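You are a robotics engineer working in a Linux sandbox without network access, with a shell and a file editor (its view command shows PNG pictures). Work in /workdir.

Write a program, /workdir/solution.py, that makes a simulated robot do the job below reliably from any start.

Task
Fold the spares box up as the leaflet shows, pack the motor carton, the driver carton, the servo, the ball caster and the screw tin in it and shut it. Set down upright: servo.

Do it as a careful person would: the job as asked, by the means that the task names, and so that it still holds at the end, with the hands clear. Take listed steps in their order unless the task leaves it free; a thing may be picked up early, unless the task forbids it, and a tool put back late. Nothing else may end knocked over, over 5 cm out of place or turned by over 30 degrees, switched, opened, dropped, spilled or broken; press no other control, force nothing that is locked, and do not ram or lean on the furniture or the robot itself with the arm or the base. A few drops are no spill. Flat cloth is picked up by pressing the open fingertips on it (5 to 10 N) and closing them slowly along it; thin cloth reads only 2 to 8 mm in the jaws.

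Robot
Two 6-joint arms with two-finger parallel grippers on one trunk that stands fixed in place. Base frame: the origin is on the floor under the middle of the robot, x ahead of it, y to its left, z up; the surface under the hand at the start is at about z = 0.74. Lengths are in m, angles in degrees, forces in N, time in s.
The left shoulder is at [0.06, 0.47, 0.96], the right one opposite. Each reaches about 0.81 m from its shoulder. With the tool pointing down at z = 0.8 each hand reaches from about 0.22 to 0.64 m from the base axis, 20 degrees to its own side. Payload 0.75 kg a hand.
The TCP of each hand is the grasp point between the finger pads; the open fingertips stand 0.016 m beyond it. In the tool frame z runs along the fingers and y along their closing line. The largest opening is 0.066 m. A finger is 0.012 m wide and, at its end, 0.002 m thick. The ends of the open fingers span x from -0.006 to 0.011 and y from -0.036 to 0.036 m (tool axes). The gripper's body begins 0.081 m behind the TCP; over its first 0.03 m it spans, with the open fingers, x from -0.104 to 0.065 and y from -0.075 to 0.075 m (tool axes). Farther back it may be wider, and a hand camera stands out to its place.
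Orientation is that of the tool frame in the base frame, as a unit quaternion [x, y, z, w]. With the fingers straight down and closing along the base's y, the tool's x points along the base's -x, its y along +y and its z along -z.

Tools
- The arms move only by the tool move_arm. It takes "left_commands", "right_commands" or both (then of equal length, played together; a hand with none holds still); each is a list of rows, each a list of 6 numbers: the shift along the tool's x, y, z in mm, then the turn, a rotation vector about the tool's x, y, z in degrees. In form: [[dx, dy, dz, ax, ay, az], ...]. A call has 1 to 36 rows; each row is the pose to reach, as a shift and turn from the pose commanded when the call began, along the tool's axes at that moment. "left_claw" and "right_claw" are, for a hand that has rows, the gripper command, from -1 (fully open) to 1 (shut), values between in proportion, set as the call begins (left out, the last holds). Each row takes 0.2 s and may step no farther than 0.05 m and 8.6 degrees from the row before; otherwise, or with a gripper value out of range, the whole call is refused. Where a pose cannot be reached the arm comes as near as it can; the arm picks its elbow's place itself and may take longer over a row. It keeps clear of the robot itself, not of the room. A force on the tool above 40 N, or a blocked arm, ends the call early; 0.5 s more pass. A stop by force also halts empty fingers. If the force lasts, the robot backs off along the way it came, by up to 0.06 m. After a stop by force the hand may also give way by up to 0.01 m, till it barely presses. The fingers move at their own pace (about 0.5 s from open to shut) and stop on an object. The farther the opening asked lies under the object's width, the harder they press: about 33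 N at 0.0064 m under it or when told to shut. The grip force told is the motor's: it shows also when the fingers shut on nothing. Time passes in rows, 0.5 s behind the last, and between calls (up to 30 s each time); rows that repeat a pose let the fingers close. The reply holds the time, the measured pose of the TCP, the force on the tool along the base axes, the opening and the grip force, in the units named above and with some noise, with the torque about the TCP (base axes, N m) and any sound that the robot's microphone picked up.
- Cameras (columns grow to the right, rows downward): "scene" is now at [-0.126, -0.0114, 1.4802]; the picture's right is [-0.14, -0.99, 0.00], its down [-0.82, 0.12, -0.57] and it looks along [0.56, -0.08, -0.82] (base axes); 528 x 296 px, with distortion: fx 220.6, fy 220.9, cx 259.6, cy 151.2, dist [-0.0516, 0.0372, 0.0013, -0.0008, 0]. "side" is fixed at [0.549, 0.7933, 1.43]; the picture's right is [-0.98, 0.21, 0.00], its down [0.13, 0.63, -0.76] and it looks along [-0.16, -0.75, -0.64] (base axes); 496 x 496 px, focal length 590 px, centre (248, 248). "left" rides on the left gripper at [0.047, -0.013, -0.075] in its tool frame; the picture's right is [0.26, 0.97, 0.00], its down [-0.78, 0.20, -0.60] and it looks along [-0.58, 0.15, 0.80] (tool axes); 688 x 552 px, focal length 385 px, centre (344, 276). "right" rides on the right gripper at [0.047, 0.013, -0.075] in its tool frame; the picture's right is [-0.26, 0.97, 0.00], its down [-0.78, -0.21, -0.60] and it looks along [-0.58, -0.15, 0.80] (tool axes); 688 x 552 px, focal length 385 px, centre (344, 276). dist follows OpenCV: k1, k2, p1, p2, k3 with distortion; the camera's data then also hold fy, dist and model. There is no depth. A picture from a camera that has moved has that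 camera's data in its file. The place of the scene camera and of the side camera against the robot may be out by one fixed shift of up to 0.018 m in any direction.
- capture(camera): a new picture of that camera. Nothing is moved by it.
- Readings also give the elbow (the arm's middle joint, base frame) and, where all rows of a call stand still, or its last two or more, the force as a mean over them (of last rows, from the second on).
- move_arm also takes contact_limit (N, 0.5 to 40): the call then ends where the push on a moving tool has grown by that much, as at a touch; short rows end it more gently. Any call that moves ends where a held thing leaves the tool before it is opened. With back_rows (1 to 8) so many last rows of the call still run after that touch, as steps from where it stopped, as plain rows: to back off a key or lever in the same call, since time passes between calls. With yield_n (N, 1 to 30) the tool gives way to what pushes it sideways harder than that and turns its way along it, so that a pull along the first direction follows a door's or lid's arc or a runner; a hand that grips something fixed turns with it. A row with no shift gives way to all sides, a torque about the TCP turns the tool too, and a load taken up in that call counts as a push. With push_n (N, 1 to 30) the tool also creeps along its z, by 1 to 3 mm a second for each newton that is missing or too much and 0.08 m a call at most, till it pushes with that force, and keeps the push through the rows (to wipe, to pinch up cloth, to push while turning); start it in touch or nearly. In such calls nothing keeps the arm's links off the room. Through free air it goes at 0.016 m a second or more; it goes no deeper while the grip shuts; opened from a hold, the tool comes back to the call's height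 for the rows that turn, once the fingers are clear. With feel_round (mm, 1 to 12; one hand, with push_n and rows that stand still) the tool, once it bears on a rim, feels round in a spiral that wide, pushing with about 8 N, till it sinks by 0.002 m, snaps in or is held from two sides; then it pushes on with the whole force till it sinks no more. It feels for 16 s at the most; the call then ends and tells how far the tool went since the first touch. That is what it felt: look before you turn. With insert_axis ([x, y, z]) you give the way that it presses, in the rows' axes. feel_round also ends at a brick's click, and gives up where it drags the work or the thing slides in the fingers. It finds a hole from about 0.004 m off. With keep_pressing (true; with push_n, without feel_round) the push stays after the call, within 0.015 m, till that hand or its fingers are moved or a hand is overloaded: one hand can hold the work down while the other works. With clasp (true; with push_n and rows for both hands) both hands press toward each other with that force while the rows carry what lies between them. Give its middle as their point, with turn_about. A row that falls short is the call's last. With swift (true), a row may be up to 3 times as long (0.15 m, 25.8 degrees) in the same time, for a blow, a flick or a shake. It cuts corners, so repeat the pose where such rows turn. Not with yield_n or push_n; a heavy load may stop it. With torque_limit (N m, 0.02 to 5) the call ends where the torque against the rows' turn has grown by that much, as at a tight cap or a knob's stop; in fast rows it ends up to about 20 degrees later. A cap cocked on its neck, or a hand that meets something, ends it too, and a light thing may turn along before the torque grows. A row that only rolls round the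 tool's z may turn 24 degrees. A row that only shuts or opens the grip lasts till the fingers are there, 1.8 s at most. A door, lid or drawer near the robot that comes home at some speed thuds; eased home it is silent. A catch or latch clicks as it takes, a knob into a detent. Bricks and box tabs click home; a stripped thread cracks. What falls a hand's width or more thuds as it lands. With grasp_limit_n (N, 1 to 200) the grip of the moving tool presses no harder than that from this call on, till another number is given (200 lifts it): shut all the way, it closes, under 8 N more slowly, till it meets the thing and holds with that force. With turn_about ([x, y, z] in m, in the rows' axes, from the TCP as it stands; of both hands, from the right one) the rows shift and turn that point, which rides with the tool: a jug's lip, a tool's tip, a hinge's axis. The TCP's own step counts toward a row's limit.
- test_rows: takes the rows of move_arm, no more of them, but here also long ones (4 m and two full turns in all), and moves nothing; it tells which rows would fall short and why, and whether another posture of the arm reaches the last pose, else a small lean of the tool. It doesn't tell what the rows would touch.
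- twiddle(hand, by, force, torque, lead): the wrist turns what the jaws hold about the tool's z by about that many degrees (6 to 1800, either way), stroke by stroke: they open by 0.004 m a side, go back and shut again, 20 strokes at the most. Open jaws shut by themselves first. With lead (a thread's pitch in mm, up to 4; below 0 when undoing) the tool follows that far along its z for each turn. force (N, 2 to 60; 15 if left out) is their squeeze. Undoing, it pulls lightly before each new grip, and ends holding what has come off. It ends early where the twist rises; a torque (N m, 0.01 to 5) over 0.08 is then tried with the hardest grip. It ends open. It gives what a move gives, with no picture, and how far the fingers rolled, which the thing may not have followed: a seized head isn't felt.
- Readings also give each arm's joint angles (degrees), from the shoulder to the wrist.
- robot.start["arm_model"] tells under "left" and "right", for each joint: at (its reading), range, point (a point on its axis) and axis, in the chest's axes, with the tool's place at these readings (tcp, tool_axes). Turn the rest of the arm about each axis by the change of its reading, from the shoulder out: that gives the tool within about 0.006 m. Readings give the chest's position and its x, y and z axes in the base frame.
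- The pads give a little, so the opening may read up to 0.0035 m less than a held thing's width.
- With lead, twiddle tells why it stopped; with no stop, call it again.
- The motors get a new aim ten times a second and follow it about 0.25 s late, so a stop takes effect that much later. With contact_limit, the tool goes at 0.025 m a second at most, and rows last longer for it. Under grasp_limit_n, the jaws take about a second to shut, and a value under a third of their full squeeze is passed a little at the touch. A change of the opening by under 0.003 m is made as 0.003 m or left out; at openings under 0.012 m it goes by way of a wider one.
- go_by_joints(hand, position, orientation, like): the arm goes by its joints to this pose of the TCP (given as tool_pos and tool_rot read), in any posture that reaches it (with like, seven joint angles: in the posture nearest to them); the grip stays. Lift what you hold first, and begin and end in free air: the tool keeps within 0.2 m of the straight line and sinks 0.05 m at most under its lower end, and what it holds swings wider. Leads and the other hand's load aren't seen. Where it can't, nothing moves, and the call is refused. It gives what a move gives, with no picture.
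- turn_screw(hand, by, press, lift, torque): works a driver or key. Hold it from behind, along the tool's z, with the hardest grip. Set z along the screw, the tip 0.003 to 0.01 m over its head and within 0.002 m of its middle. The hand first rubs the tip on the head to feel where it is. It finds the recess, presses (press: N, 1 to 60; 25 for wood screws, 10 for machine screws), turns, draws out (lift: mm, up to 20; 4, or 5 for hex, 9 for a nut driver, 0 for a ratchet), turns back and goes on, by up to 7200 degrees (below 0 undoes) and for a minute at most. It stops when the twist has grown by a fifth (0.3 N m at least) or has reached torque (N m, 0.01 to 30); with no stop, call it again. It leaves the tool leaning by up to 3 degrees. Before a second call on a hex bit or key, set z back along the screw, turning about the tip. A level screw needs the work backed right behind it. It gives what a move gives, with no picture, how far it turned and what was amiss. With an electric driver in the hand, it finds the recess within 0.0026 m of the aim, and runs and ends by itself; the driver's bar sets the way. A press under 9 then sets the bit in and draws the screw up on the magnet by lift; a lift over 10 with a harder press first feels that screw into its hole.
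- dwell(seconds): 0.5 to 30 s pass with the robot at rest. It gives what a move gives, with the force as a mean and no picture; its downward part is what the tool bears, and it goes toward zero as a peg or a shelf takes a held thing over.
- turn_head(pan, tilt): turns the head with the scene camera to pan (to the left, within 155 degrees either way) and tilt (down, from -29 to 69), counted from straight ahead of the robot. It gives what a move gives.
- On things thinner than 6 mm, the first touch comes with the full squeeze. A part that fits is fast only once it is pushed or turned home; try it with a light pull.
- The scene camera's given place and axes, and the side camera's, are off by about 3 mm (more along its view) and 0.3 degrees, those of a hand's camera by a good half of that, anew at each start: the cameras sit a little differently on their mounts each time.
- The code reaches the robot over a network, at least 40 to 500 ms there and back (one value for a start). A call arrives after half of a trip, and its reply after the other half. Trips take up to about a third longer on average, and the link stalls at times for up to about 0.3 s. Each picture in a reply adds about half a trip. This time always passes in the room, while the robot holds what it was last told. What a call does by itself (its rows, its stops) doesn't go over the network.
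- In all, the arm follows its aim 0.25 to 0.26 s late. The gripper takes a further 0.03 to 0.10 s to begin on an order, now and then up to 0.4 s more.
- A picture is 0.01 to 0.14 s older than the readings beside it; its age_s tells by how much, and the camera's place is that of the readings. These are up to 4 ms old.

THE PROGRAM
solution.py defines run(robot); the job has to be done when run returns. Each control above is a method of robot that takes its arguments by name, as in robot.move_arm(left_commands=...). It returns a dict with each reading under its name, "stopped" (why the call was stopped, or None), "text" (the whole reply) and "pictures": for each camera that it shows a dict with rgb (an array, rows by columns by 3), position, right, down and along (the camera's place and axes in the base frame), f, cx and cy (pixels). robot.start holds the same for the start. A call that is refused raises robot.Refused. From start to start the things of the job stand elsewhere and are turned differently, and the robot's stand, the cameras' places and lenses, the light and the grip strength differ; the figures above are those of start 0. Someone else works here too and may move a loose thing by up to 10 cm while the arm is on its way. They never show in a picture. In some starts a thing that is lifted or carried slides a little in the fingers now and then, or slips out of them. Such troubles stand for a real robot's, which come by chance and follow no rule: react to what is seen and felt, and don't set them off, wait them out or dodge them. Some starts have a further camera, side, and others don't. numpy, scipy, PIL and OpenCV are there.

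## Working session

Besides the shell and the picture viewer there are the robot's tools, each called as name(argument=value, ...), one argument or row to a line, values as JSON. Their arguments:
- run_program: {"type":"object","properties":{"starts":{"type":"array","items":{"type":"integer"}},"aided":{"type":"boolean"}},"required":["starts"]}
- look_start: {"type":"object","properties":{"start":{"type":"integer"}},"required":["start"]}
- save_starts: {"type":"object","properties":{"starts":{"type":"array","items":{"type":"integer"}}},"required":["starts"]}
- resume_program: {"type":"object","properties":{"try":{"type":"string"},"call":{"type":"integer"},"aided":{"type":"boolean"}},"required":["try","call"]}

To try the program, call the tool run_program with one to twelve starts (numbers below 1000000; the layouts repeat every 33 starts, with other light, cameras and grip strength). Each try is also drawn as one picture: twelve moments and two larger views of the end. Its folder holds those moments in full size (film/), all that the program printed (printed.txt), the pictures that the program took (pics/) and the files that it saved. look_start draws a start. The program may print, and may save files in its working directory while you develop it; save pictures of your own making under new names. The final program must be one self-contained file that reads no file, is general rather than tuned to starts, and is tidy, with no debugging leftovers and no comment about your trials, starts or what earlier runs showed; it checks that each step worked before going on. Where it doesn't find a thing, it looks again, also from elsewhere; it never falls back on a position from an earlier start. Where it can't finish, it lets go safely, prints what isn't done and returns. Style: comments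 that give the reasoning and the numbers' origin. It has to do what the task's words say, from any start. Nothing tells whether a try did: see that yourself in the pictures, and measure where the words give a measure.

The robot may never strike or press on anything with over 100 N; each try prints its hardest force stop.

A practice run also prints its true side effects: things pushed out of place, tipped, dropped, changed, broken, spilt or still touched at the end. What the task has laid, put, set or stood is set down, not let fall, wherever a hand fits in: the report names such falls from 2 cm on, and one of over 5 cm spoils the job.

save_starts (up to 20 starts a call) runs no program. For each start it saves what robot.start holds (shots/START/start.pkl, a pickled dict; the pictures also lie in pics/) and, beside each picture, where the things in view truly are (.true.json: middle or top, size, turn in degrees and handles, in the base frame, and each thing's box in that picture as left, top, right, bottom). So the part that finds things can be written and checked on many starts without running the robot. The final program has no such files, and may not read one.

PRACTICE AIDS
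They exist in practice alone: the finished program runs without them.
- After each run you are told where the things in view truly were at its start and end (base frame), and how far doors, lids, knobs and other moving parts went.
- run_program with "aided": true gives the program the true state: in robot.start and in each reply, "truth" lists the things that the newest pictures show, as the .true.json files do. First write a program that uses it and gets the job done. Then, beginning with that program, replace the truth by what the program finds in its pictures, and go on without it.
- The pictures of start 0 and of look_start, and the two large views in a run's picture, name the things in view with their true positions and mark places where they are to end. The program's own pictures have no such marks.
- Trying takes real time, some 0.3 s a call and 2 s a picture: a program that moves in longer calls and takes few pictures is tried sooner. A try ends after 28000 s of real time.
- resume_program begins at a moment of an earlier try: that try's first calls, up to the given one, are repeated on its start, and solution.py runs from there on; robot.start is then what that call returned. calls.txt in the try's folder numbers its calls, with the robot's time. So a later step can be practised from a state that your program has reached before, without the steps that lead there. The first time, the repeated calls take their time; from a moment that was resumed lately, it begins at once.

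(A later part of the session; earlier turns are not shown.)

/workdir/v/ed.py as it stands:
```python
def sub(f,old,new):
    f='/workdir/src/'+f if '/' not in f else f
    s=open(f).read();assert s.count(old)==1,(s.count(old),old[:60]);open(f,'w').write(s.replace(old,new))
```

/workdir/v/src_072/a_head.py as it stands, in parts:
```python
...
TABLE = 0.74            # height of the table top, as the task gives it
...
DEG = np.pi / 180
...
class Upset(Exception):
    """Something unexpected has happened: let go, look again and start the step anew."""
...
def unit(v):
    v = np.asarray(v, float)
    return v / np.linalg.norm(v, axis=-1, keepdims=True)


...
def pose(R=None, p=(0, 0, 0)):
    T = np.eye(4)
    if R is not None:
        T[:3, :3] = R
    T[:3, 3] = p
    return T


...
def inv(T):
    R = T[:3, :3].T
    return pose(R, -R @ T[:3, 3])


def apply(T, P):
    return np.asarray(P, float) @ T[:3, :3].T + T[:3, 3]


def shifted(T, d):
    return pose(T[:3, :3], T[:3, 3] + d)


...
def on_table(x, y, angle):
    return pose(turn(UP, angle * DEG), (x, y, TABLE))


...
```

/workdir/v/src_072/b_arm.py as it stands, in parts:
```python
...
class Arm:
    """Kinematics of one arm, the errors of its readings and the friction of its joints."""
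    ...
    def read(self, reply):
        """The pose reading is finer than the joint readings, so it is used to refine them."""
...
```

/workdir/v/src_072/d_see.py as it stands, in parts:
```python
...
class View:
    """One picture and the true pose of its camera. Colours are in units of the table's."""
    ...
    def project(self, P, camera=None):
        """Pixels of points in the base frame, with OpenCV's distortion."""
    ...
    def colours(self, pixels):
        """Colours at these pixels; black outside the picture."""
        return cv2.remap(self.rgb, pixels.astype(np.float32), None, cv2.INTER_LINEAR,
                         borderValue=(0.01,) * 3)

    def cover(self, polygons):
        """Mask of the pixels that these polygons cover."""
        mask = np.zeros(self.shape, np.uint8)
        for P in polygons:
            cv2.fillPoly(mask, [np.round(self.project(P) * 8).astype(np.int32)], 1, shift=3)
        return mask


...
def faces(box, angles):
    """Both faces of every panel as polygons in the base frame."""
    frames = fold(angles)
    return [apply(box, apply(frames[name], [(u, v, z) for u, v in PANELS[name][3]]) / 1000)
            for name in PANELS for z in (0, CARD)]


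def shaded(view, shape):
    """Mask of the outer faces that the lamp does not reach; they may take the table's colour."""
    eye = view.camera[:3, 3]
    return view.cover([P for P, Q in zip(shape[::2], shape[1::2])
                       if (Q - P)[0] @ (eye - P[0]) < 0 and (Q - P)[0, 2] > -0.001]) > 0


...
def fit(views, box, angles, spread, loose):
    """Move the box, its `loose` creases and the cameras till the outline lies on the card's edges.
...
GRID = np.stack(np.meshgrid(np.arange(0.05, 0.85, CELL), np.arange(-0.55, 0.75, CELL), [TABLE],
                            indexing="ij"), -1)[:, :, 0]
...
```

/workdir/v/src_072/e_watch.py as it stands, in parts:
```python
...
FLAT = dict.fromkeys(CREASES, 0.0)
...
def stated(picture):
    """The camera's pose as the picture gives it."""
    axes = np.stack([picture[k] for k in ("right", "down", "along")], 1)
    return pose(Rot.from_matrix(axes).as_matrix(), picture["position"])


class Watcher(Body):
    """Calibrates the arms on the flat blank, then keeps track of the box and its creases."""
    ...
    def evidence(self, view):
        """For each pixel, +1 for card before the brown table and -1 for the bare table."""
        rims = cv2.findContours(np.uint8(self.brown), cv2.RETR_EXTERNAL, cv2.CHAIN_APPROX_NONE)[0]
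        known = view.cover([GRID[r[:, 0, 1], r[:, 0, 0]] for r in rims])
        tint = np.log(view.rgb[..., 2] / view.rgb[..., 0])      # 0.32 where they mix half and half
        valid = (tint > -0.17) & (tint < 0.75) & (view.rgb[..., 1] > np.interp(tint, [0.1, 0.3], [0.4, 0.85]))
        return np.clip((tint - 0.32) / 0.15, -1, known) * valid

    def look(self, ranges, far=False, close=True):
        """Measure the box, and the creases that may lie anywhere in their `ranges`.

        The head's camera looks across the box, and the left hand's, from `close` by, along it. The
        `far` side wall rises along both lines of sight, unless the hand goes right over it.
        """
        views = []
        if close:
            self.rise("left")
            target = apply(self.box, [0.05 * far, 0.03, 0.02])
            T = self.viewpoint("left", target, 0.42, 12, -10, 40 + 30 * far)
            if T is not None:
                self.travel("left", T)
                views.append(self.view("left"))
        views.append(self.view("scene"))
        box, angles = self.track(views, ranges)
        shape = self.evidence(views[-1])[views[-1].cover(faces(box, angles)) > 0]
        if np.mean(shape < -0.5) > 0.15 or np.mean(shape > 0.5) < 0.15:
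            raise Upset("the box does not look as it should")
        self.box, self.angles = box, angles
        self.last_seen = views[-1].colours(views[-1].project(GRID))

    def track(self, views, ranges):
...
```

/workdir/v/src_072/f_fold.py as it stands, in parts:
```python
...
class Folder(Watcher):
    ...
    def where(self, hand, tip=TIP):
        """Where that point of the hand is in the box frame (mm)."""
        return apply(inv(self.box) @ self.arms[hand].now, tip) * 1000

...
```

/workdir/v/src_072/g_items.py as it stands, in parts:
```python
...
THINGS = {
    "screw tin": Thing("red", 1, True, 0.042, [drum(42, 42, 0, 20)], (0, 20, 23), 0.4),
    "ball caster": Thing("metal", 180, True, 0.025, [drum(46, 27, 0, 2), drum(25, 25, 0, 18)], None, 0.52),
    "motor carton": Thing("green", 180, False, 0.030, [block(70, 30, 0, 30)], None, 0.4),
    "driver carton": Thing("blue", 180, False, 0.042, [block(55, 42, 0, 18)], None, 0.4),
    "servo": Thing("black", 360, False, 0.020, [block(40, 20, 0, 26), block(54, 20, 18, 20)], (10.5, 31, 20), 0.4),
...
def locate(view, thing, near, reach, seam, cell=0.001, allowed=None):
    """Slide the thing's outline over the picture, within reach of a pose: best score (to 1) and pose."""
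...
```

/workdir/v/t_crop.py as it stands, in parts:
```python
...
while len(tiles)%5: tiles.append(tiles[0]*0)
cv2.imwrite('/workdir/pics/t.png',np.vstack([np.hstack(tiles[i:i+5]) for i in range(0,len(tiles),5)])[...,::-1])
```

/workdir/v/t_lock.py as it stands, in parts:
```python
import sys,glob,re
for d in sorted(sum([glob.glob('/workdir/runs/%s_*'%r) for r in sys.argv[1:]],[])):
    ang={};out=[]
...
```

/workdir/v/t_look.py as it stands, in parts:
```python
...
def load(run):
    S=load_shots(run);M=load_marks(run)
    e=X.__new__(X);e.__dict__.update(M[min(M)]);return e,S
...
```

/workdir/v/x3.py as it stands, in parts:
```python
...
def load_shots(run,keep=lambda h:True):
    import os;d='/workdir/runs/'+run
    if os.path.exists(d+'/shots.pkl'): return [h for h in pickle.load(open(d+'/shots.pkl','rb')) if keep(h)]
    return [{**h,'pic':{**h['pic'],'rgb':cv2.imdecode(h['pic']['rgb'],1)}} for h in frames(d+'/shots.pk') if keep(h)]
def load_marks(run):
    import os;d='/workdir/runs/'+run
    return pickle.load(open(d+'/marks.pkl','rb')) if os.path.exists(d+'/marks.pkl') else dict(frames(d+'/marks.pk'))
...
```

```bash
cd /workdir/v; cat > t_ev.py <<'EOF'
from x3 import *
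import json,glob
def pic(f):
    d=json.load(open(f[:-4]+'.json'));d['rgb']=cv2.imread(f)[...,::-1].copy();return d
w=Watcher.__new__(Watcher);w.brown=np.uint8((GRID[...,0]>0.27)&(GRID[...,0]<0.6)&(GRID[...,1]>-0.2)&(GRID[...,1]<0.5))
tiles=[]
for f in ('760','804','852','860','948'):
    fs=sorted(glob.glob('/workdir/runs/073_start173/pics/*_scene.png'));f=min(fs,key=lambda g:abs(int(g.split('/')[-1][:3])-int(f)))
    p=pic(f);v=View(p,stated(p))
    A={**FLAT,'front':90,'rim':80,'inner':100,'back':35,'flap':62,**{(k,s):89 for k in ('side','wing') for s in (-1,1)},**{('ear',s,e):87 for s in (-1,1) for e in (-1,1)}}
    box=fit([v],on_table(0.355,0.004,0),A,(0.01,1*DEG),{})[0]
    ev=w.evidence(v);m=v.cover(faces(box,A))>0
    print(f[-13:],np.mean(ev[m]<-.5).round(3),np.mean(ev[m]>.5).round(3),box[:2,3].round(3))
    x,y=v.project(box[:3,3]).astype(int);sl=np.s_[y-45:y+25,x-70:x+30]
    e=np.uint8(127+127*ev)[...,None].repeat(3,2);e[...,0][~m]//=2
    tiles.append(np.vstack([cv2.resize(a[sl],None,fx=3,fy=3,interpolation=0) for a in (p['rgb'],e)]))
cv2.imwrite('/workdir/pics/t.png',np.hstack(tiles)[...,::-1])
EOF
python t_ev.py
```

```text
752_scene.png 0.132 0.581 [ 0.364 -0.004]
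804_scene.png 0.14 0.569 [ 0.364 -0.004]
852_scene.png 0.131 0.519 [ 0.363 -0.005]
860_scene.png 0.139 0.459 [ 0.364 -0.004]
948_scene.png 0.137 0.468 [ 0.364 -0.004]
```

View /workdir/pics/t.png

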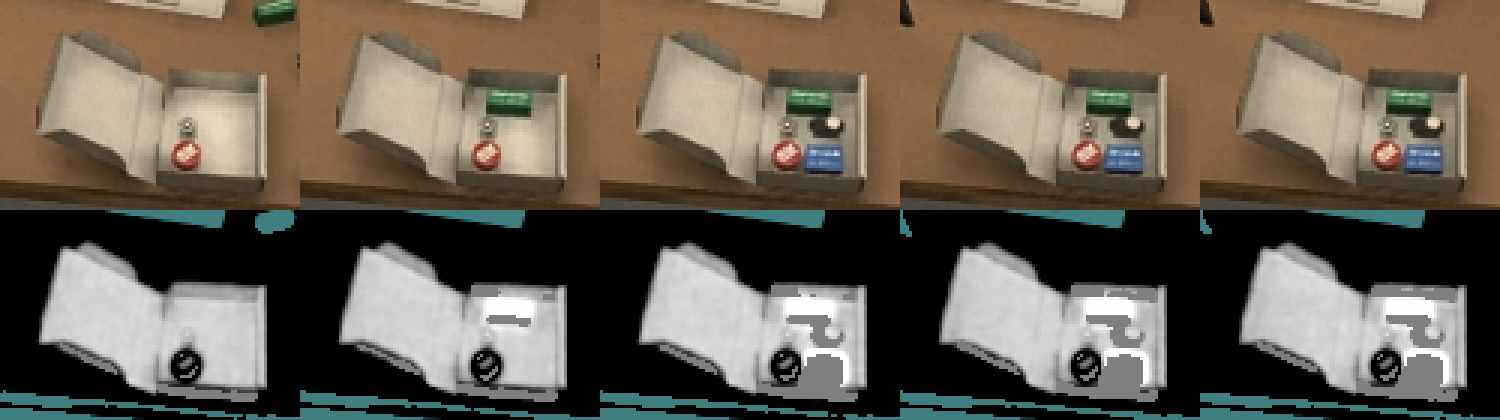

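```bash
cd /workdir/v; cat > t_ev2.py <<'EOF'
from x3 import *
import glob,os
R=[]
for d in sorted(glob.glob('/workdir/runs/069_*'))+sorted(glob.glob('/workdir/runs/071_*')):
    run=os.path.basename(d)
    M=list(load_marks(run).values())[0];w=Watcher.__new__(Watcher);w.brown=M['brown']
    S=load_shots(run,lambda h:h['cam']=='scene' and 'camera' in h)
    rows=[]
    for s,nx in zip(S,S[1:]):
        if 'ranges' not in s or np.linalg.norm(nx['box'][:3,3]-s['box'][:3,3])>0.012: continue
        v=View(s['pic'],s['camera']);ev=w.evidence(v)
        A={**s['angles'],**s['ang']};B=s['gauge']@s['tbox']
        def fr(B):
            sh=faces(B,A);m=v.cover(sh);m2=(cv2.erode(m,np.ones((3,3)))>0)&~shaded(v,sh)
            return np.mean(ev[m>0]<-.5),np.mean(ev[m>0]>.5),np.mean(ev[m2]<-.5),np.mean(ev[m2]>.5)
        rows.append([s['n'],*fr(B),*fr(shifted(B,[0.03,0.02,0]))])
    rows=np.array(rows);print(run,len(rows),'old max %.2f@%d min %.2f | new max %.2f@%d min %.2f | off36: old %.2f new %.2f'%(rows[:,1].max(),rows[rows[:,1].argmax(),0],rows[:,2].min(),rows[:,3].max(),rows[rows[:,3].argmax(),0],rows[:,4].min(),np.median(rows[:,5]),np.median(rows[:,7])),flush=True)
EOF
python - <<'EOF'
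import re
s=open('/workdir/v/x3.py').read()
print('ok')
EOF
time python t_ev2.py 2>&1 | tail -30
```

```text
ok
069_start141 23 old max 0.13@728 min 0.56 | new max 0.06@728 min 0.68 | off36: old 0.16 new 0.14
069_start142 25 old max 0.14@648 min 0.57 | new max 0.05@761 min 0.70 | off36: old 0.16 new 0.13
069_start143 25 old max 0.11@764 min 0.60 | new max 0.04@764 min 0.72 | off36: old 0.16 new 0.14
069_start144 24 old max 0.09@768 min 0.60 | new max 0.04@772 min 0.71 | off36: old 0.16 new 0.14
069_start145 23 old max 0.12@729 min 0.57 | new max 0.05@729 min 0.70 | off36: old 0.16 new 0.13
069_start146 26 old max 0.09@631 min 0.61 | new max 0.03@659 min 0.74 | off36: old 0.16 new 0.14
069_start147 25 old max 0.10@728 min 0.61 | new max 0.05@670 min 0.74 | off36: old 0.16 new 0.14
069_start148 25 old max 0.13@663 min 0.62 | new max 0.05@663 min 0.74 | off36: old 0.16 new 0.14
069_start149 23 old max 0.09@736 min 0.60 | new max 0.04@693 min 0.72 | off36: old 0.15 new 0.13
069_start150 21 old max 0.13@793 min 0.54 | new max 0.05@793 min 0.66 | off36: old 0.15 new 0.13
069_start154 23 old max 0.10@748 min 0.59 | new max 0.04@748 min 0.71 | off36: old 0.16 new 0.14
069_start197 24 old max 0.12@754 min 0.55 | new max 0.05@754 min 0.67 | off36: old 0.16 new 0.13
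071_start155 26 old max 0.11@821 min 0.59 | new max 0.04@784 min 0.71 | off36: old 0.16 new 0.14
071_start156 49 old max 0.12@1149 min 0.58 | new max 0.05@854 min 0.71 | off36: old 0.18 new 0.16
071_start157 22 old max 0.11@784 min 0.59 | new max 0.04@784 min 0.71 | off36: old 0.15 new 0.13
071_start158 21 old max 0.10@862 min 0.58 | new max 0.04@862 min 0.70 | off36: old 0.16 new 0.13
071_start159 46 old max 0.12@1028 min 0.58 | new max 0.05@998 min 0.72 | off36: old 0.23 new 0.20
071_start160 22 old max 0.10@800 min 0.60 | new max 0.05@800 min 0.72 | off36: old 0.15 new 0.13
071_start161 53 old max 0.12@1053 min 0.53 | new max 0.05@1211 min 0.66 | off36: old 0.23 new 0.20
071_start162 21 old max 0.11@791 min 0.58 | new max 0.06@791 min 0.70 | off36: old 0.17 new 0.14
071_start163 16 old max 0.06@495 min 0.81 | new max 0.00@510 min 0.91 | off36: old 0.15 new 0.13
071_start165 27 old max 0.11@800 min 0.61 | new max 0.05@830 min 0.74 | off36: old 0.16 new 0.14
071_start166 21 old max 0.10@772 min 0.60 | new max 0.04@772 min 0.72 | off36: old 0.16 new 0.14
071_start167 44 old max 0.11@791 min 0.61 | new max 0.05@662 min 0.74 | off36: old 0.22 new 0.20
real	0m20.330s
user	0m18.682s
sys	0m1.716s
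```

```bash
cd /workdir/v; cat > e.py <<'EOF'
from ed import sub
sub('e_watch.py','''        shape = self.evidence(views[-1])[views[-1].cover(faces(box, angles)) > 0]
        if np.mean(shape < -0.5) > 0.15 or np.mean(shape > 0.5) < 0.15:
            raise Upset("the box does not look as it should")
        self.box, self.angles = box, angles
        self.last_seen = views[-1].colours(views[-1].project(GRID))
''','''        # Apart from its blurred rim and its shaded outside, little but the red tin may look brown.
        scene, shape = views[-1], faces(box, angles)
        signs = self.evidence(scene)[(cv2.erode(scene.cover(shape), np.ones((3, 3))) > 0) & ~shaded(scene, shape)]
        if not signs.size or np.mean(signs < -0.5) > 0.15 or np.mean(signs > 0.5) < 0.15:
            raise Upset("the box does not look as it should")
        self.box, self.angles = box, angles
        self.last_seen = scene.colours(scene.project(GRID))
''')
EOF
python e.py; cat > t_last.py <<'EOF'
"""t_last.py NNN : for each start of an unaided run, the last in-box picture and the last scene/left pictures"""
import sys,glob,json,cv2,numpy as np,os
tiles=[]
for d in sorted(glob.glob('/workdir/runs/%s_*'%sys.argv[1])):
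    if len(sys.argv)>2 and d.split('start')[-1] not in sys.argv[2:]: continue
    def load(f):
        j=json.load(open(f[:-4]+'.json')) if os.path.exists(f[:-4]+'.json') else None
        return cv2.imread(f),j
    def crop(f,P,w):
        im,j=load(f);Q=np.array([j['right'],j['down'],j['along']])@(np.array(P)-j['position'])
        x,y=(Q[:2]/Q[2]*j['f']+(j['cx'],j['cy'])).astype(int);r=int(w*j['f']/Q[2]);x=np.clip(x,0,im.shape[1]);y=np.clip(y,0,im.shape[0])
        return cv2.resize(np.pad(im,((r,r),(r,r),(0,0)))[y:y+2*r,x:x+2*r],(240,240),interpolation=cv2.INTER_AREA)
    key=lambda f:int(os.path.basename(f).split('_')[0])
    R=sorted(glob.glob(d+'/pics/*_right.png'),key=key);L=sorted(glob.glob(d+'/pics/*_left.png'),key=key)
    def sees(f):
        j=load(f)[1]
        if not j: return False
        Q=np.array([j['right'],j['down'],j['along']])@(np.array([.36,0.01,.75])-j['position']);return Q[2]>0.2 and np.all(abs(Q[:2]/Q[2]-(0,-.15))<.3)
    r=next(f for f in R[::-1] if sees(f));l=next(f for f in L[::-1] if os.path.exists(f[:-4]+'.json'))
    t=np.vstack([crop(r,(.36,0.01,.76),.12),crop(l,(.36,0.01,.77),.14)]);cv2.putText(t,d.split('start')[-1],(4,18),0,.6,(0,255,255),2);tiles.append(t)
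while len(tiles)%6: tiles.append(tiles[0]*0)
cv2.imwrite('/workdir/pics/t.png',np.vstack([np.hstack(tiles[i:i+6]) for i in range(0,len(tiles),6)]))
EOF
python t_last.py 073
```

```text
(no output)
```

View /workdir/pics/t.png

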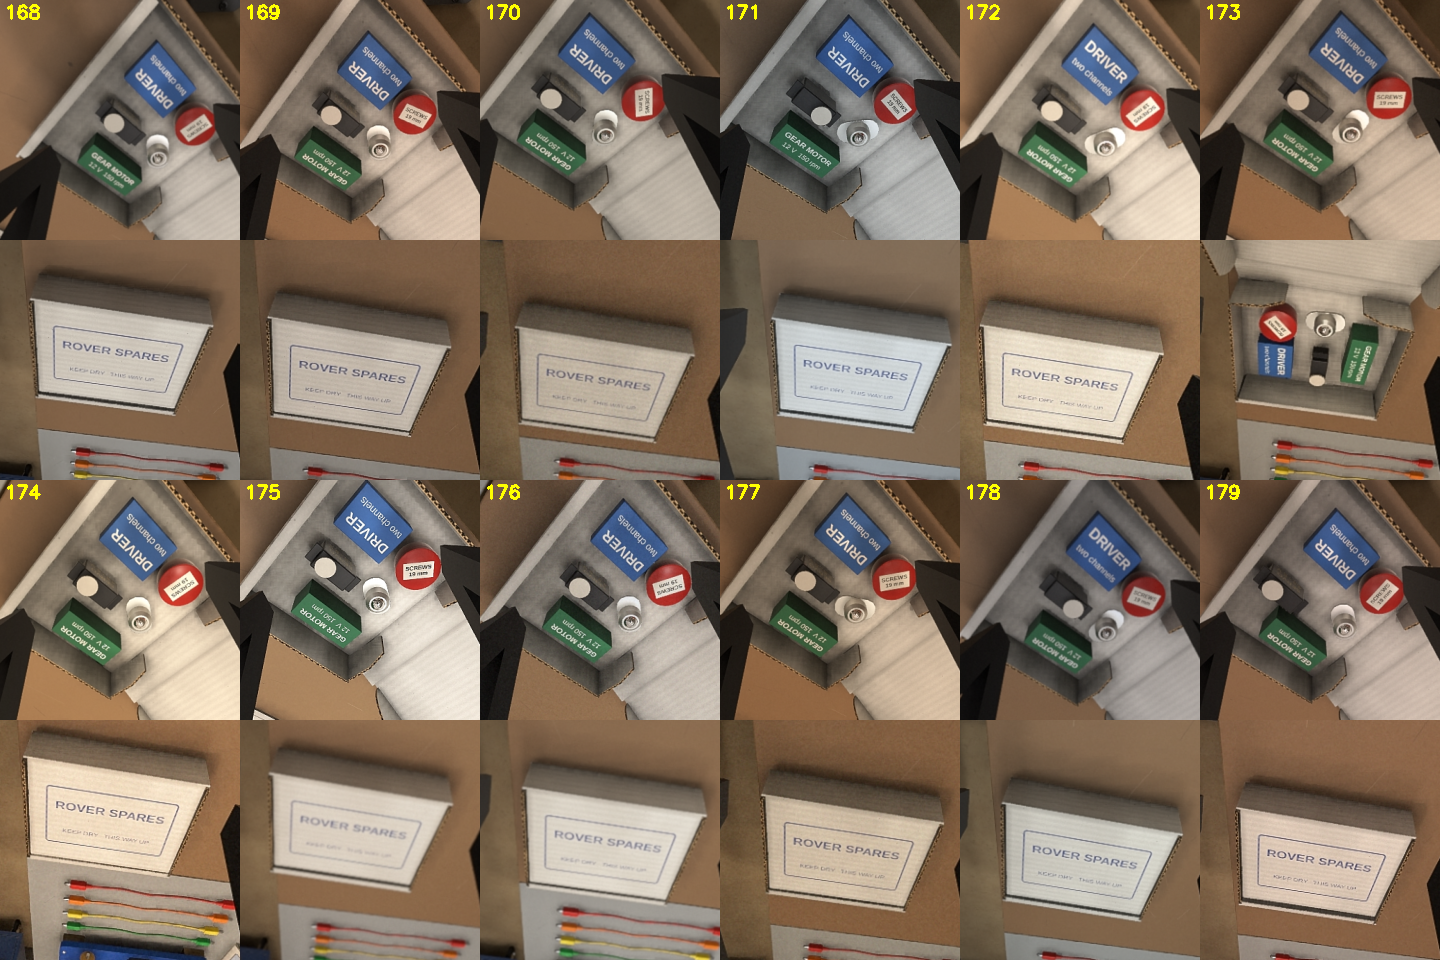

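```bash
cd /workdir; python - <<'EOF'
for s in (168,169,175):
    L=[l.split() for l in open('runs/073_start%d/calls.txt'%s) if l[0].isdigit()]
    print(s,[(int(l[0]),l[3][:5]) for l in L if l[3] in ('dwell','turn_head')])
EOF
ls runs/073_start168/pics | grep png | tr '\n' ' ' | sed -e 's/.png//g' -e 's/_scene/s/g' -e 's/_left/L/g' -e 's/_right/R/g' | tr ' ' '\n' | sort -n | tr '\n' ' '
```

```text
168 [(5, 'turn_'), (92, 'turn_'), (191, 'dwell'), (206, 'dwell'), (223, 'dwell'), (270, 'dwell'), (286, 'dwell'), (302, 'dwell'), (334, 'dwell'), (343, 'dwell'), (378, 'dwell'), (388, 'dwell'), (406, 'dwell'), (492, 'dwell'), (513, 'dwell'), (539, 'dwell'), (565, 'dwell')]
169 [(5, 'turn_'), (95, 'turn_'), (221, 'dwell'), (237, 'dwell'), (256, 'dwell'), (307, 'dwell'), (325, 'dwell'), (343, 'dwell'), (375, 'dwell'), (384, 'dwell'), (417, 'dwell'), (427, 'dwell'), (445, 'dwell'), (534, 'dwell'), (557, 'dwell'), (582, 'dwell'), (605, 'dwell')]
175 [(5, 'turn_'), (94, 'turn_'), (181, 'dwell'), (198, 'dwell'), (228, 'dwell'), (279, 'dwell'), (294, 'dwell'), (311, 'dwell'), (342, 'dwell'), (351, 'dwell'), (384, 'dwell'), (394, 'dwell'), (412, 'dwell'), (489, 'dwell'), (510, 'dwell'), (533, 'dwell'), (559, 'dwell')]
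000L 000R 000_side 000s 007s 010L 014L 017L 021L 025L 029L 032L 036L 039L 043L 059R 063R 068R 072R 075R 079R 083R 086R 090R 095R 098R 113s 114s 117R 121R 124R 127R 131R 133s 136R 141R 151s 153s 155s 165L 166s 168s 170s 178L 179s 181s 183s 190L 191s 193s 195s 209L 210s 212s 214s 226L 227s 229s 231s 242L 243s 245s 247s 260L 261s 262s 264s 266s 273L 274s 276s 278s 293L 294s 296s 298s 309L 310s 312s 314s 325L 326s 328s 330s 342L 343s 344s 346s 348s 357L 358s 360s 362s 387L 388s 389s 391s 393s 403L 404s 406s 408s 434L 435s 436s 438s 440s 450L 451s 453s 455s 465L 466s 468s 470s 519L 520s 521s 523s 525s 537L 538s 539s 542s 544s 562L 563s 564s 567s 569s 589L 590s 591s 594s 596s 615L 616s 619s 621s 630L 631s 633s 634s 637R 639s 642R 646R 655s 656s 659R 661s 664R 668R 677s 678s 681R 683s 686R 690R 699s 700s 703R 705s 708R 712R 721s 722s 725R 727s 730R 734R 743s 744s 747R 749s 752R 755R 758R 761R 764R 767R 770R 773R 776R 779R 782R 785R 788R 791R 794R 798R 800s 801s 804R 806s 809R 812R 815R 818R 821R 824R 827R 830R 833R 836R 839R 842R 845R 848R 851R 855R 857s 858s 861R 863s 866R 870R 872s 873s 876R 878s 881R 884R 887R 890R 893R 896R 899R 902R 905R 908R 911R 914R 917R 920R 923R 927R 929s 930s 933R 935s 938R 941R 944R 947R 950R 953R 956R 959R 962R 965R 968R 972R 974s 975s 978R 980s 983R 986R 989R 992R 995R 998R 1001R 1004R 1007R 1010R 1013R 1016R 1019R 1022R 1025R 1029R 1031s 1032s 1035R 1037s 1040R 1043R 1046R 1049R 1052R 1055R 1058R 1061R 1064R 1067R 1070R 1073R 1076R 1079R 1082R 1085R 1088s 1092s 1095L 1096s 1099s 1101s 1112L 1113s 1115s 1116s 1119R 1121s 1124R 1127R 1130R 1133R 1136R 1139R 1142R 1145R 1148R 1151R 1155R 1157s 1158s 1161R 1163s 1166R 1169R 1172R 1175R 1178R 1181R 1184R 1187R 1190R 1193R 1196R 1199R 1202R 1205R 1208R 1211R 1213s 1214s 1217R 1221L 1222s 1225s 1227s 1274L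 1275s 
```

View /workdir/runs/073_start168/film.png

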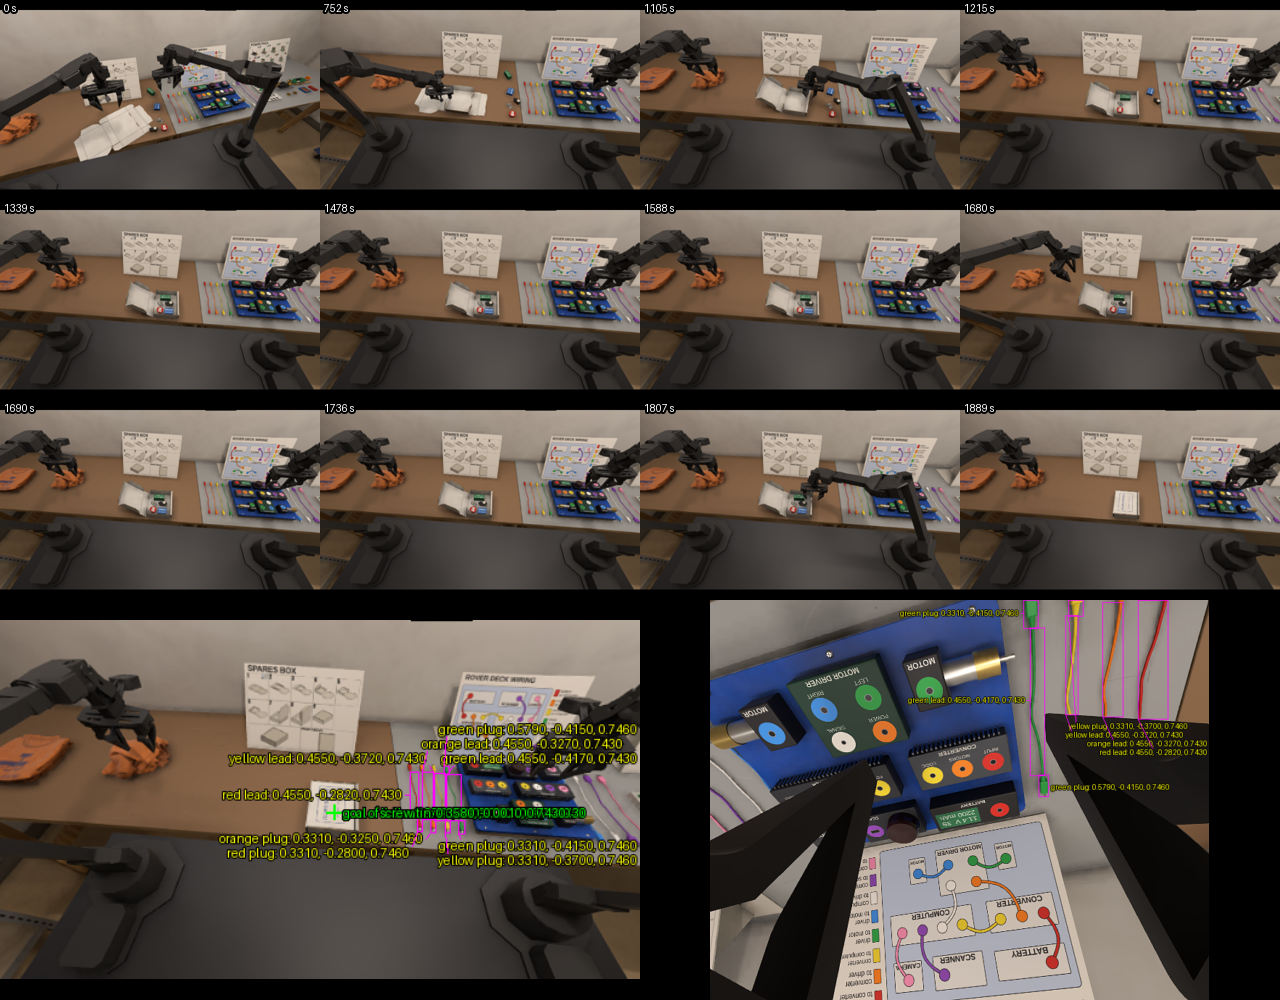

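```bash
cd /workdir; python - <<'EOF'
import cv2,numpy as np
ns=[747,752,755,758,761,794,798,804,851,855,866,870,923,927,1217]
T=[]
for n in ns:
    im=cv2.resize(cv2.imread('runs/073_start168/pics/%d_right.png'%n),(300,240),interpolation=cv2.INTER_AREA);cv2.putText(im,str(n),(4,18),0,.6,(0,255,255),2);T.append(im)
cv2.imwrite('pics/t.png',np.vstack([np.hstack(T[i:i+5]) for i in range(0,15,5)]))
EOF
awk '$1>=720 && $1<=790' runs/073_start168/calls.txt | awk '{printf "%s:%s ",$1,substr($4,1,4)}'
```

```text
720:capt 721:go_b 722:move 723:capt 724:go_b 725:move 726:capt 727:go_b 728:move 729:capt 730:go_b 731:move 732:capt 733:go_b 734:move 735:capt 736:go_b 737:move 738:capt 739:go_b 740:move 741:capt 742:go_b 743:move 744:capt 745:go_b 746:move 747:capt 748:go_b 749:move 750:capt 751:go_b 752:move 753:capt 754:go_b 755:go_b 756:move 757:capt 758:go_b 759:capt 760:capt 761:go_b 762:move 763:capt 764:go_b 765:capt 766:go_b 767:move 768:capt 769:go_b 770:move 771:capt 772:go_b 773:move 774:capt 775:go_b 776:move 777:capt 778:go_b 779:move 780:capt 781:go_b 782:move 783:capt 784:go_b 785:move 786:capt 787:go_b 788:move 789:capt 790:go_b 
```

View /workdir/pics/t.png

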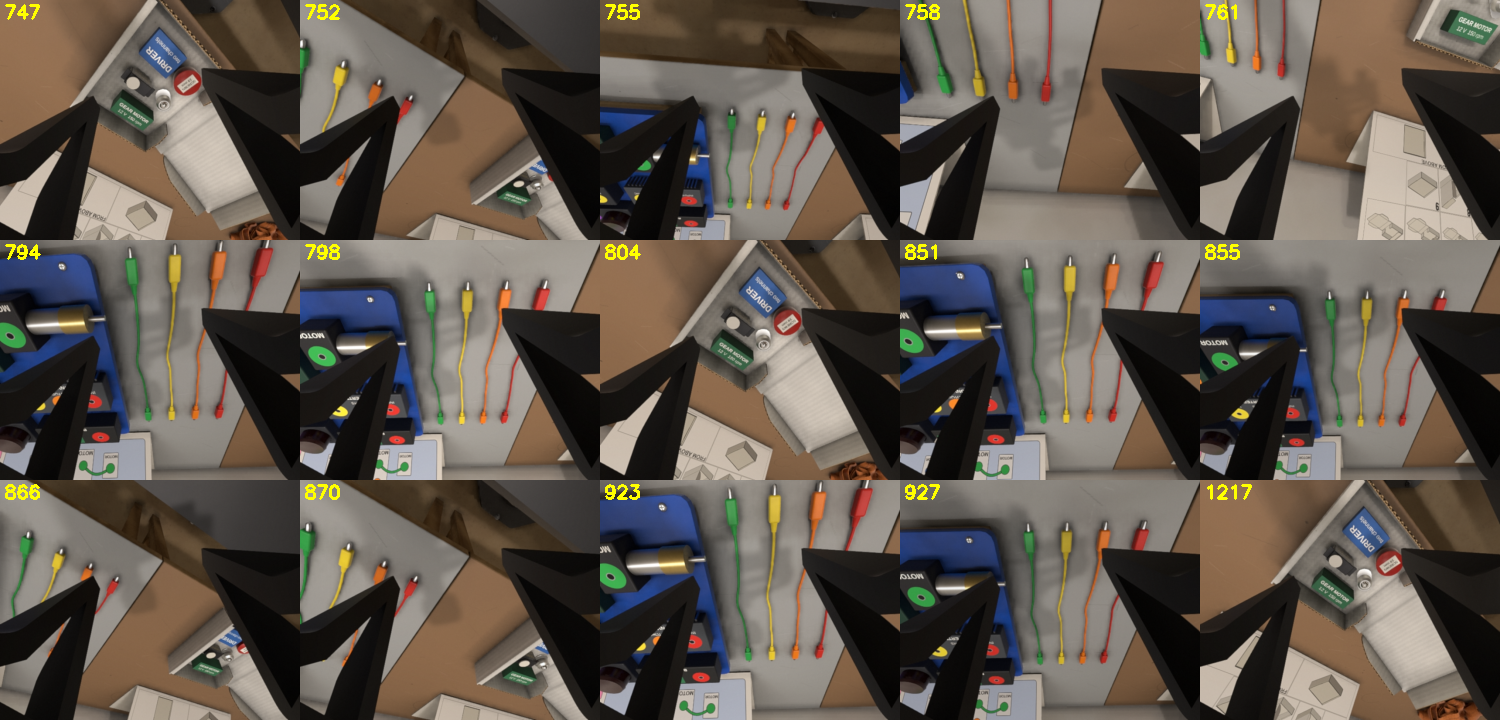

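```bash
cd /workdir; for n in "ball caster" "screw tin" "servo" "motor carton" "driver carton"; do echo "$n: $(cat runs/069_*/log.txt runs/071_*/log.txt runs/063_*/log.txt | grep "in box $n .* True" | grep -v LYING | sed -e "s/.*in box $n //" | cut -d' ' -f1 | sort -n | awk '{a[NR]=$1} END{printf "n=%d ", NR; for(i=1;i<=14&&i<=NR;i++) printf "%s ",a[i]; print "median",a[int(NR/2)]}')"; done; echo; for n in "ball caster" "servo"; do echo "inspect $n: $(cat runs/069_*/log.txt runs/072_*/log.txt runs/063_*/log.txt runs/062_*/log.txt| grep "inspect $n" | sed -e "s/.*inspect $n //" | cut -d' ' -f1 | sort -n | tr '\n' ' ')"; done
```

```text
ball caster: n=214 0.00 0.00 0.00 0.04 0.28 0.31 0.32 0.32 0.32 0.33 0.33 0.33 0.33 0.33 median 0.46
screw tin: n=252 0.50 0.51 0.51 0.51 0.51 0.52 0.52 0.52 0.52 0.52 0.52 0.52 0.52 0.52 median 0.61
servo: n=30 0.18 0.55 0.57 0.59 0.60 0.62 0.62 0.62 0.63 0.63 0.63 0.63 0.64 0.64 median 0.64
motor carton: n=169 0.45 0.46 0.46 0.75 0.76 0.76 0.76 0.76 0.77 0.78 0.78 0.78 0.78 0.78 median 0.82
driver carton: n=129 0.79 0.79 0.79 0.79 0.80 0.81 0.81 0.81 0.81 0.81 0.81 0.81 0.81 0.81 median 0.84

inspect ball caster: 0.03 0.03 0.03 0.03 0.04 0.05 0.05 0.05 0.05 0.06 0.06 0.06 0.08 0.11 0.11 0.11 0.12 0.12 0.13 0.14 0.14 0.14 0.14 0.14 0.15 0.15 0.15 0.16 0.16 0.17 0.17 0.17 0.17 0.18 0.20 0.20 0.24 0.25 0.25 0.25 0.25 0.26 0.26 0.27 0.27 0.27 0.30 0.32 0.32 0.32 0.33 0.33 0.33 0.34 0.34 0.35 0.35 0.36 0.36 0.36 0.37 0.39 0.42 0.43 0.44 0.44 0.44 0.44 0.44 0.44 0.45 0.45 0.45 0.45 0.45 0.46 0.46 0.46 0.47 0.47 0.47 0.47 0.47 0.47 0.48 0.48 0.48 0.49 0.55 0.60 0.60 0.60 0.60 0.60 0.61 0.61 0.61 0.61 0.62 0.62 0.62 0.63 0.63 0.63 0.63 0.64 0.65 0.66 0.67 0.67 0.67 0.67 0.67 0.67 0.68 0.68 0.68 0.68 0.68 0.68 0.69 0.69 0.69 0.69 0.69 0.69 0.69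 0.69 0.70 0.70 0.70 0.70 0.70 0.70 0.72 0.73 0.73 0.80 0.80 0.80 0.82 0.82 0.82 0.83 0.83 0.83 0.83 0.83 0.84 0.84 0.85 0.85 0.85 0.85 0.86 0.86 0.86 0.87 0.87 0.87 0.87 0.87 0.87 0.87 0.87 0.88 0.88 0.88 0.88 0.89 0.89 0.89 0.89 0.89 0.89 0.89 0.89 0.89 0.89 0.89 0.89 0.89 0.89 0.90 0.90 0.90 0.90 0.90 0.90 0.90 0.90 0.90 0.90 0.90 0.90 0.90 0.90 0.90 0.90 0.90 0.90 0.90 0.90 0.90 0.91 0.91 0.91 0.91 0.91 0.91 0.91 0.91 0.91 0.91 0.91 0.92 0.92 0.92 0.92 0.92 0.92 0.92 0.92 0.92 0.92 0.92 0.92 0.93 0.93 0.93 0.93 0.93 0.93 0.93 0.93 
inspect servo: 0.03 0.05 0.06 0.15 0.15 0.16 0.17 0.17 0.17 0.17 0.19 0.23 0.24 0.25 0.28 0.32 0.34 0.34 0.35 0.36 0.44 0.45 0.46 0.48 0.53 0.63 0.65 0.66 0.67 0.67 0.68 0.69 0.69 0.70 0.70 0.71 0.71 0.72 0.73 0.74 0.74 0.74 0.75 0.76 0.76 0.76 0.76 0.77 0.77 0.77 0.77 0.77 0.77 0.77 0.77 0.77 0.77 0.78 0.78 0.78 0.78 0.78 0.78 0.78 0.78 0.78 0.78 0.78 0.79 0.79 0.79 0.79 0.79 0.79 0.79 0.79 0.79 0.79 0.79 0.79 0.79 0.79 0.79 0.79 0.79 0.80 0.80 0.80 0.80 0.80 0.80 0.80 0.80 0.81 0.81 0.81 0.81 0.81 0.81 0.81 0.81 0.81 0.82 0.82 0.82 0.82 0.82 0.83 0.83 0.83 0.83 0.83 0.84 0.84 0.84 0.84 0.85 0.85 0.85 0.85 0.85 0.85 0.85 0.85 0.85 0.86 0.86 0.86 0.86 0.86 0.86 0.86 0.86 0.86 0.87 0.87 0.87 0.87 0.87 0.87 0.87 0.87 0.87 0.87 0.87 0.88 0.88 0.88 0.88 0.88 0.88 0.88 0.89 0.89 0.89 0.89 0.89 0.89 0.90 0.90 0.90 0.91 
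```

```bash
cd /workdir/v; cat > t_cast.py <<'EOF'
"""collect caster views: (view, near, seam, true?, inbox)"""
from x3 import *
import glob,os
D=[]
for d in sum([sorted(glob.glob('/workdir/runs/%s_*'%r)) for r in ('063','069','071','072')],[]):
    run=os.path.basename(d)
    if not os.path.exists(d+'/shots.pk'): continue
    M=list(load_marks(run).values())
    if not M: continue
    seam=M[0]['seam'];want={}
    for l in open(d+'/log.txt'):
        w=l.split()
        if 'inspect ball caster' in l and 'LYING' not in l: want[int(w[0])]=('out',float(w[4]))
        if 'in box ball caster' in l and 'True' in l and 'LYING' not in l: want[int(w[0])]=('in',float(w[5]))
    seen=[]
    for s in load_shots(run,lambda h:h['cam']=='right' and h['n'] in want):
        kind,sc=want[s['n']]
        if (kind,sc) in seen and kind=='out' or kind=='in' and sum(k=='in' for k,_ in seen)>3: continue
        seen.append((kind,sc))
        arm=Arm.__new__(Arm);C=s['camera'];mount=pose(Rot.from_euler("ZXZ",[-90+14.83,36.65,180],degrees=True).as_matrix())
        ray=(C@inv(mount))[:3,:3]@unit([-0.42,-0.11,0.9]);p=C[:3,3]+ray*(TABLE+0.01-C[2,3])/ray[2]
        t=s['things'].get('ball caster');c=apply(s['gauge'],t['centre']) if t else np.zeros(3)
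        near=on_table(*p[:2],0) if kind=='out' else s['box']@pose(None,(0.006,0.042,0.003))
        true=np.linalg.norm(c[:2]-near[:2,3])<(0.04 if kind=='out' else 0.02)
        if true and t.get('tilt',0)>20: continue
        D.append(dict(run=run,n=s['n'],kind=kind,sc=sc,true=true,near=near,seam=seam,png=cv2.imencode('.png',s['pic']['rgb'])[1],pic={k:v for k,v in s['pic'].items() if k!='rgb'},camera=C,box=s['box'],angles=s['angles'],c=c))
pickle.dump(D,open('cast.pkl','wb'))
from collections import Counter
print(Counter((d['kind'],bool(d['true'])) for d in D))
EOF
time python t_cast.py
```

```text
Counter({('in', True): 100, ('out', True): 99, ('out', False): 39, ('in', False): 4})
real	0m11.110s
user	0m8.649s
sys	0m2.099s
```

```bash
cd /workdir/v; cat > t_cast2.py <<'EOF'
from x3 import *
G=locate.__globals__;old=G['marks']
D=pickle.load(open('cast.pkl','rb'))
def variant(lo,rough_min,k):
    def marks(c,colour,pale):
        if colour!='metal': return old(c,colour,pale)
        green, blue, light = np.log(c[..., 1] / c[..., 0]) - 0.25, np.log(c[..., 2] / c[..., 0]) - 0.47, c[..., 1]
        kinds = {"green": np.minimum((green - 0.15) / 0.15, (green - blue - 0.03) / 0.06),
             "blue": np.minimum((blue - 0.25) / 0.15, (blue - green - 0.08) / 0.08),
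             "red": (-green - 0.45) / 0.12}
        coloured = np.max(list(kinds.values()), 0) > 0
        grey = ~coloured & (blue > -0.27) & (light > 0.5)
        known = np.float32(grey & pale) + 1e-4
        around = np.where(grey & pale, light, cv2.blur(light * known, (41, 41)) / cv2.blur(known, (41, 41)))
        level = np.log(light / (cv2.medianBlur(np.uint8(np.clip(around * 60, 1, 255)), 61) / 60))
        rough=cv2.morphologyEx(np.log(around),cv2.MORPH_GRADIENT,np.ones((k,k)))
        if lo=='dark': m=np.where(grey & ~(pale & ((level > -0.19)|(rough<rough_min)) & (level < 0.13)), 1, -1)
        elif lo=='or': m=np.where(grey & ~(pale & (rough<rough_min) & (level < 0.13)), 1, -1)
        else: m=np.where(grey & ~(pale & (rough<rough_min)), 1, -1)
        m=np.float32(m);m[coloured|(light<0.03)]=0
        return m
    return marks
V_={'old':old,'d.3/7':variant('dark',.3,7),'d.4/7':variant('dark',.4,7),'o.3/5':variant('or',.3,5),'o.4/5':variant('or',.4,5),'r.3/5':variant('r',.3,5)}
sel=[d for d in D if not d['true'] or d['sc']<(0.75 if d['kind']=='out' else 0.4)]
print(len(sel))
R={}
for d in sel:
    v=View({**d['pic'],'rgb':cv2.imdecode(d['png'],1)},d['camera'])
    if d['kind']=='out': v.rgb[cv2.dilate(v.cover(faces(d['box'],d['angles'])),np.ones((3,3)))>0]=0.01
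    for k,m in V_.items():
        G['marks']=m
        sc,T=locate(v,THINGS['ball caster']._replace(period=180),d['near'],0.03 if d['kind']=='out' else 0.015,d['seam'])
        R.setdefault((d['kind'],bool(d['true']),k),[]).append(sc)
        if d['true']: R.setdefault((d['kind'],'err',k),[]).append(np.linalg.norm(T[:2,3]-d['c'][:2])*1000)
for k in sorted(R,key=lambda k:(k[0],str(k[1]))): print(k,len(R[k]),np.percentile(R[k],[0,10,50,90,100]).round(2))
EOF
time python t_cast2.py
```

```text
83
('in', False, 'old') 4 [0.   0.   0.   0.03 0.04]
('in', False, 'd.3/7') 4 [0.   0.   0.   0.03 0.04]
('in', False, 'd.4/7') 4 [0.   0.   0.   0.03 0.04]
('in', False, 'o.3/5') 4 [0.   0.   0.   0.03 0.04]
('in', False, 'o.4/5') 4 [0.   0.   0.   0.04 0.06]
('in', False, 'r.3/5') 4 [0.   0.   0.   0.01 0.02]
('in', True, 'old') 21 [0.28 0.33 0.36 0.39 0.39]
('in', True, 'd.3/7') 21 [0.28 0.3  0.35 0.37 0.38]
('in', True, 'd.4/7') 21 [0.28 0.3  0.34 0.37 0.38]
('in', True, 'o.3/5') 21 [0.43 0.45 0.53 0.61 0.62]
('in', True, 'o.4/5') 21 [0.37 0.41 0.48 0.54 0.57]
('in', True, 'r.3/5') 21 [0.46 0.5  0.56 0.64 0.7 ]
('in', 'err', 'old') 21 [ 0.99  1.43  4.3  19.35 20.6 ]
('in', 'err', 'd.3/7') 21 [ 0.99  1.43  4.67 20.19 20.6 ]
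('in', 'err', 'd.4/7') 21 [ 0.99  1.17  8.6  20.19 20.6 ]
('in', 'err', 'o.3/5') 21 [1.55 2.17 3.55 4.72 5.72]
('in', 'err', 'o.4/5') 21 [ 1.55  1.9   3.78  4.6  20.6 ]
('in', 'err', 'r.3/5') 21 [2.02 2.17 2.86 3.54 3.66]
('out', False, 'old') 39 [0.   0.12 0.29 0.46 0.68]
('out', False, 'd.3/7') 39 [0.   0.12 0.29 0.44 0.68]
('out', False, 'd.4/7') 39 [0.   0.12 0.26 0.38 0.68]
('out', False, 'o.3/5') 39 [0.   0.16 0.29 0.44 0.68]
('out', False, 'o.4/5') 39 [0.   0.13 0.25 0.35 0.68]
('out', False, 'r.3/5') 39 [0.   0.11 0.29 0.45 0.68]
('out', True, 'old') 19 [0.61 0.61 0.66 0.72 0.74]
('out', True, 'd.3/7') 19 [0.61 0.62 0.66 0.72 0.74]
('out', True, 'd.4/7') 19 [0.61 0.62 0.66 0.72 0.74]
('out', True, 'o.3/5') 19 [0.71 0.73 0.78 0.8  0.81]
('out', True, 'o.4/5') 19 [0.69 0.72 0.78 0.81 0.83]
('out', True, 'r.3/5') 19 [0.66 0.7  0.73 0.75 0.77]
('out', 'err', 'old') 19 [1.57 2.33 3.65 5.39 5.61]
('out', 'err', 'd.3/7') 19 [1.57 2.33 3.73 5.39 5.61]
('out', 'err', 'd.4/7') 19 [1.57 2.33 4.11 5.39 5.61]
('out', 'err', 'o.3/5') 19 [1.75 2.49 3.51 5.28 5.51]
('out', 'err', 'o.4/5') 19 [1.58 2.39 3.13 4.73 5.07]
('out', 'err', 'r.3/5') 19 [1.12 2.49 3.98 5.59 6.07]
real	0m49.867s
user	0m49.823s
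sys	0m0.107s
```

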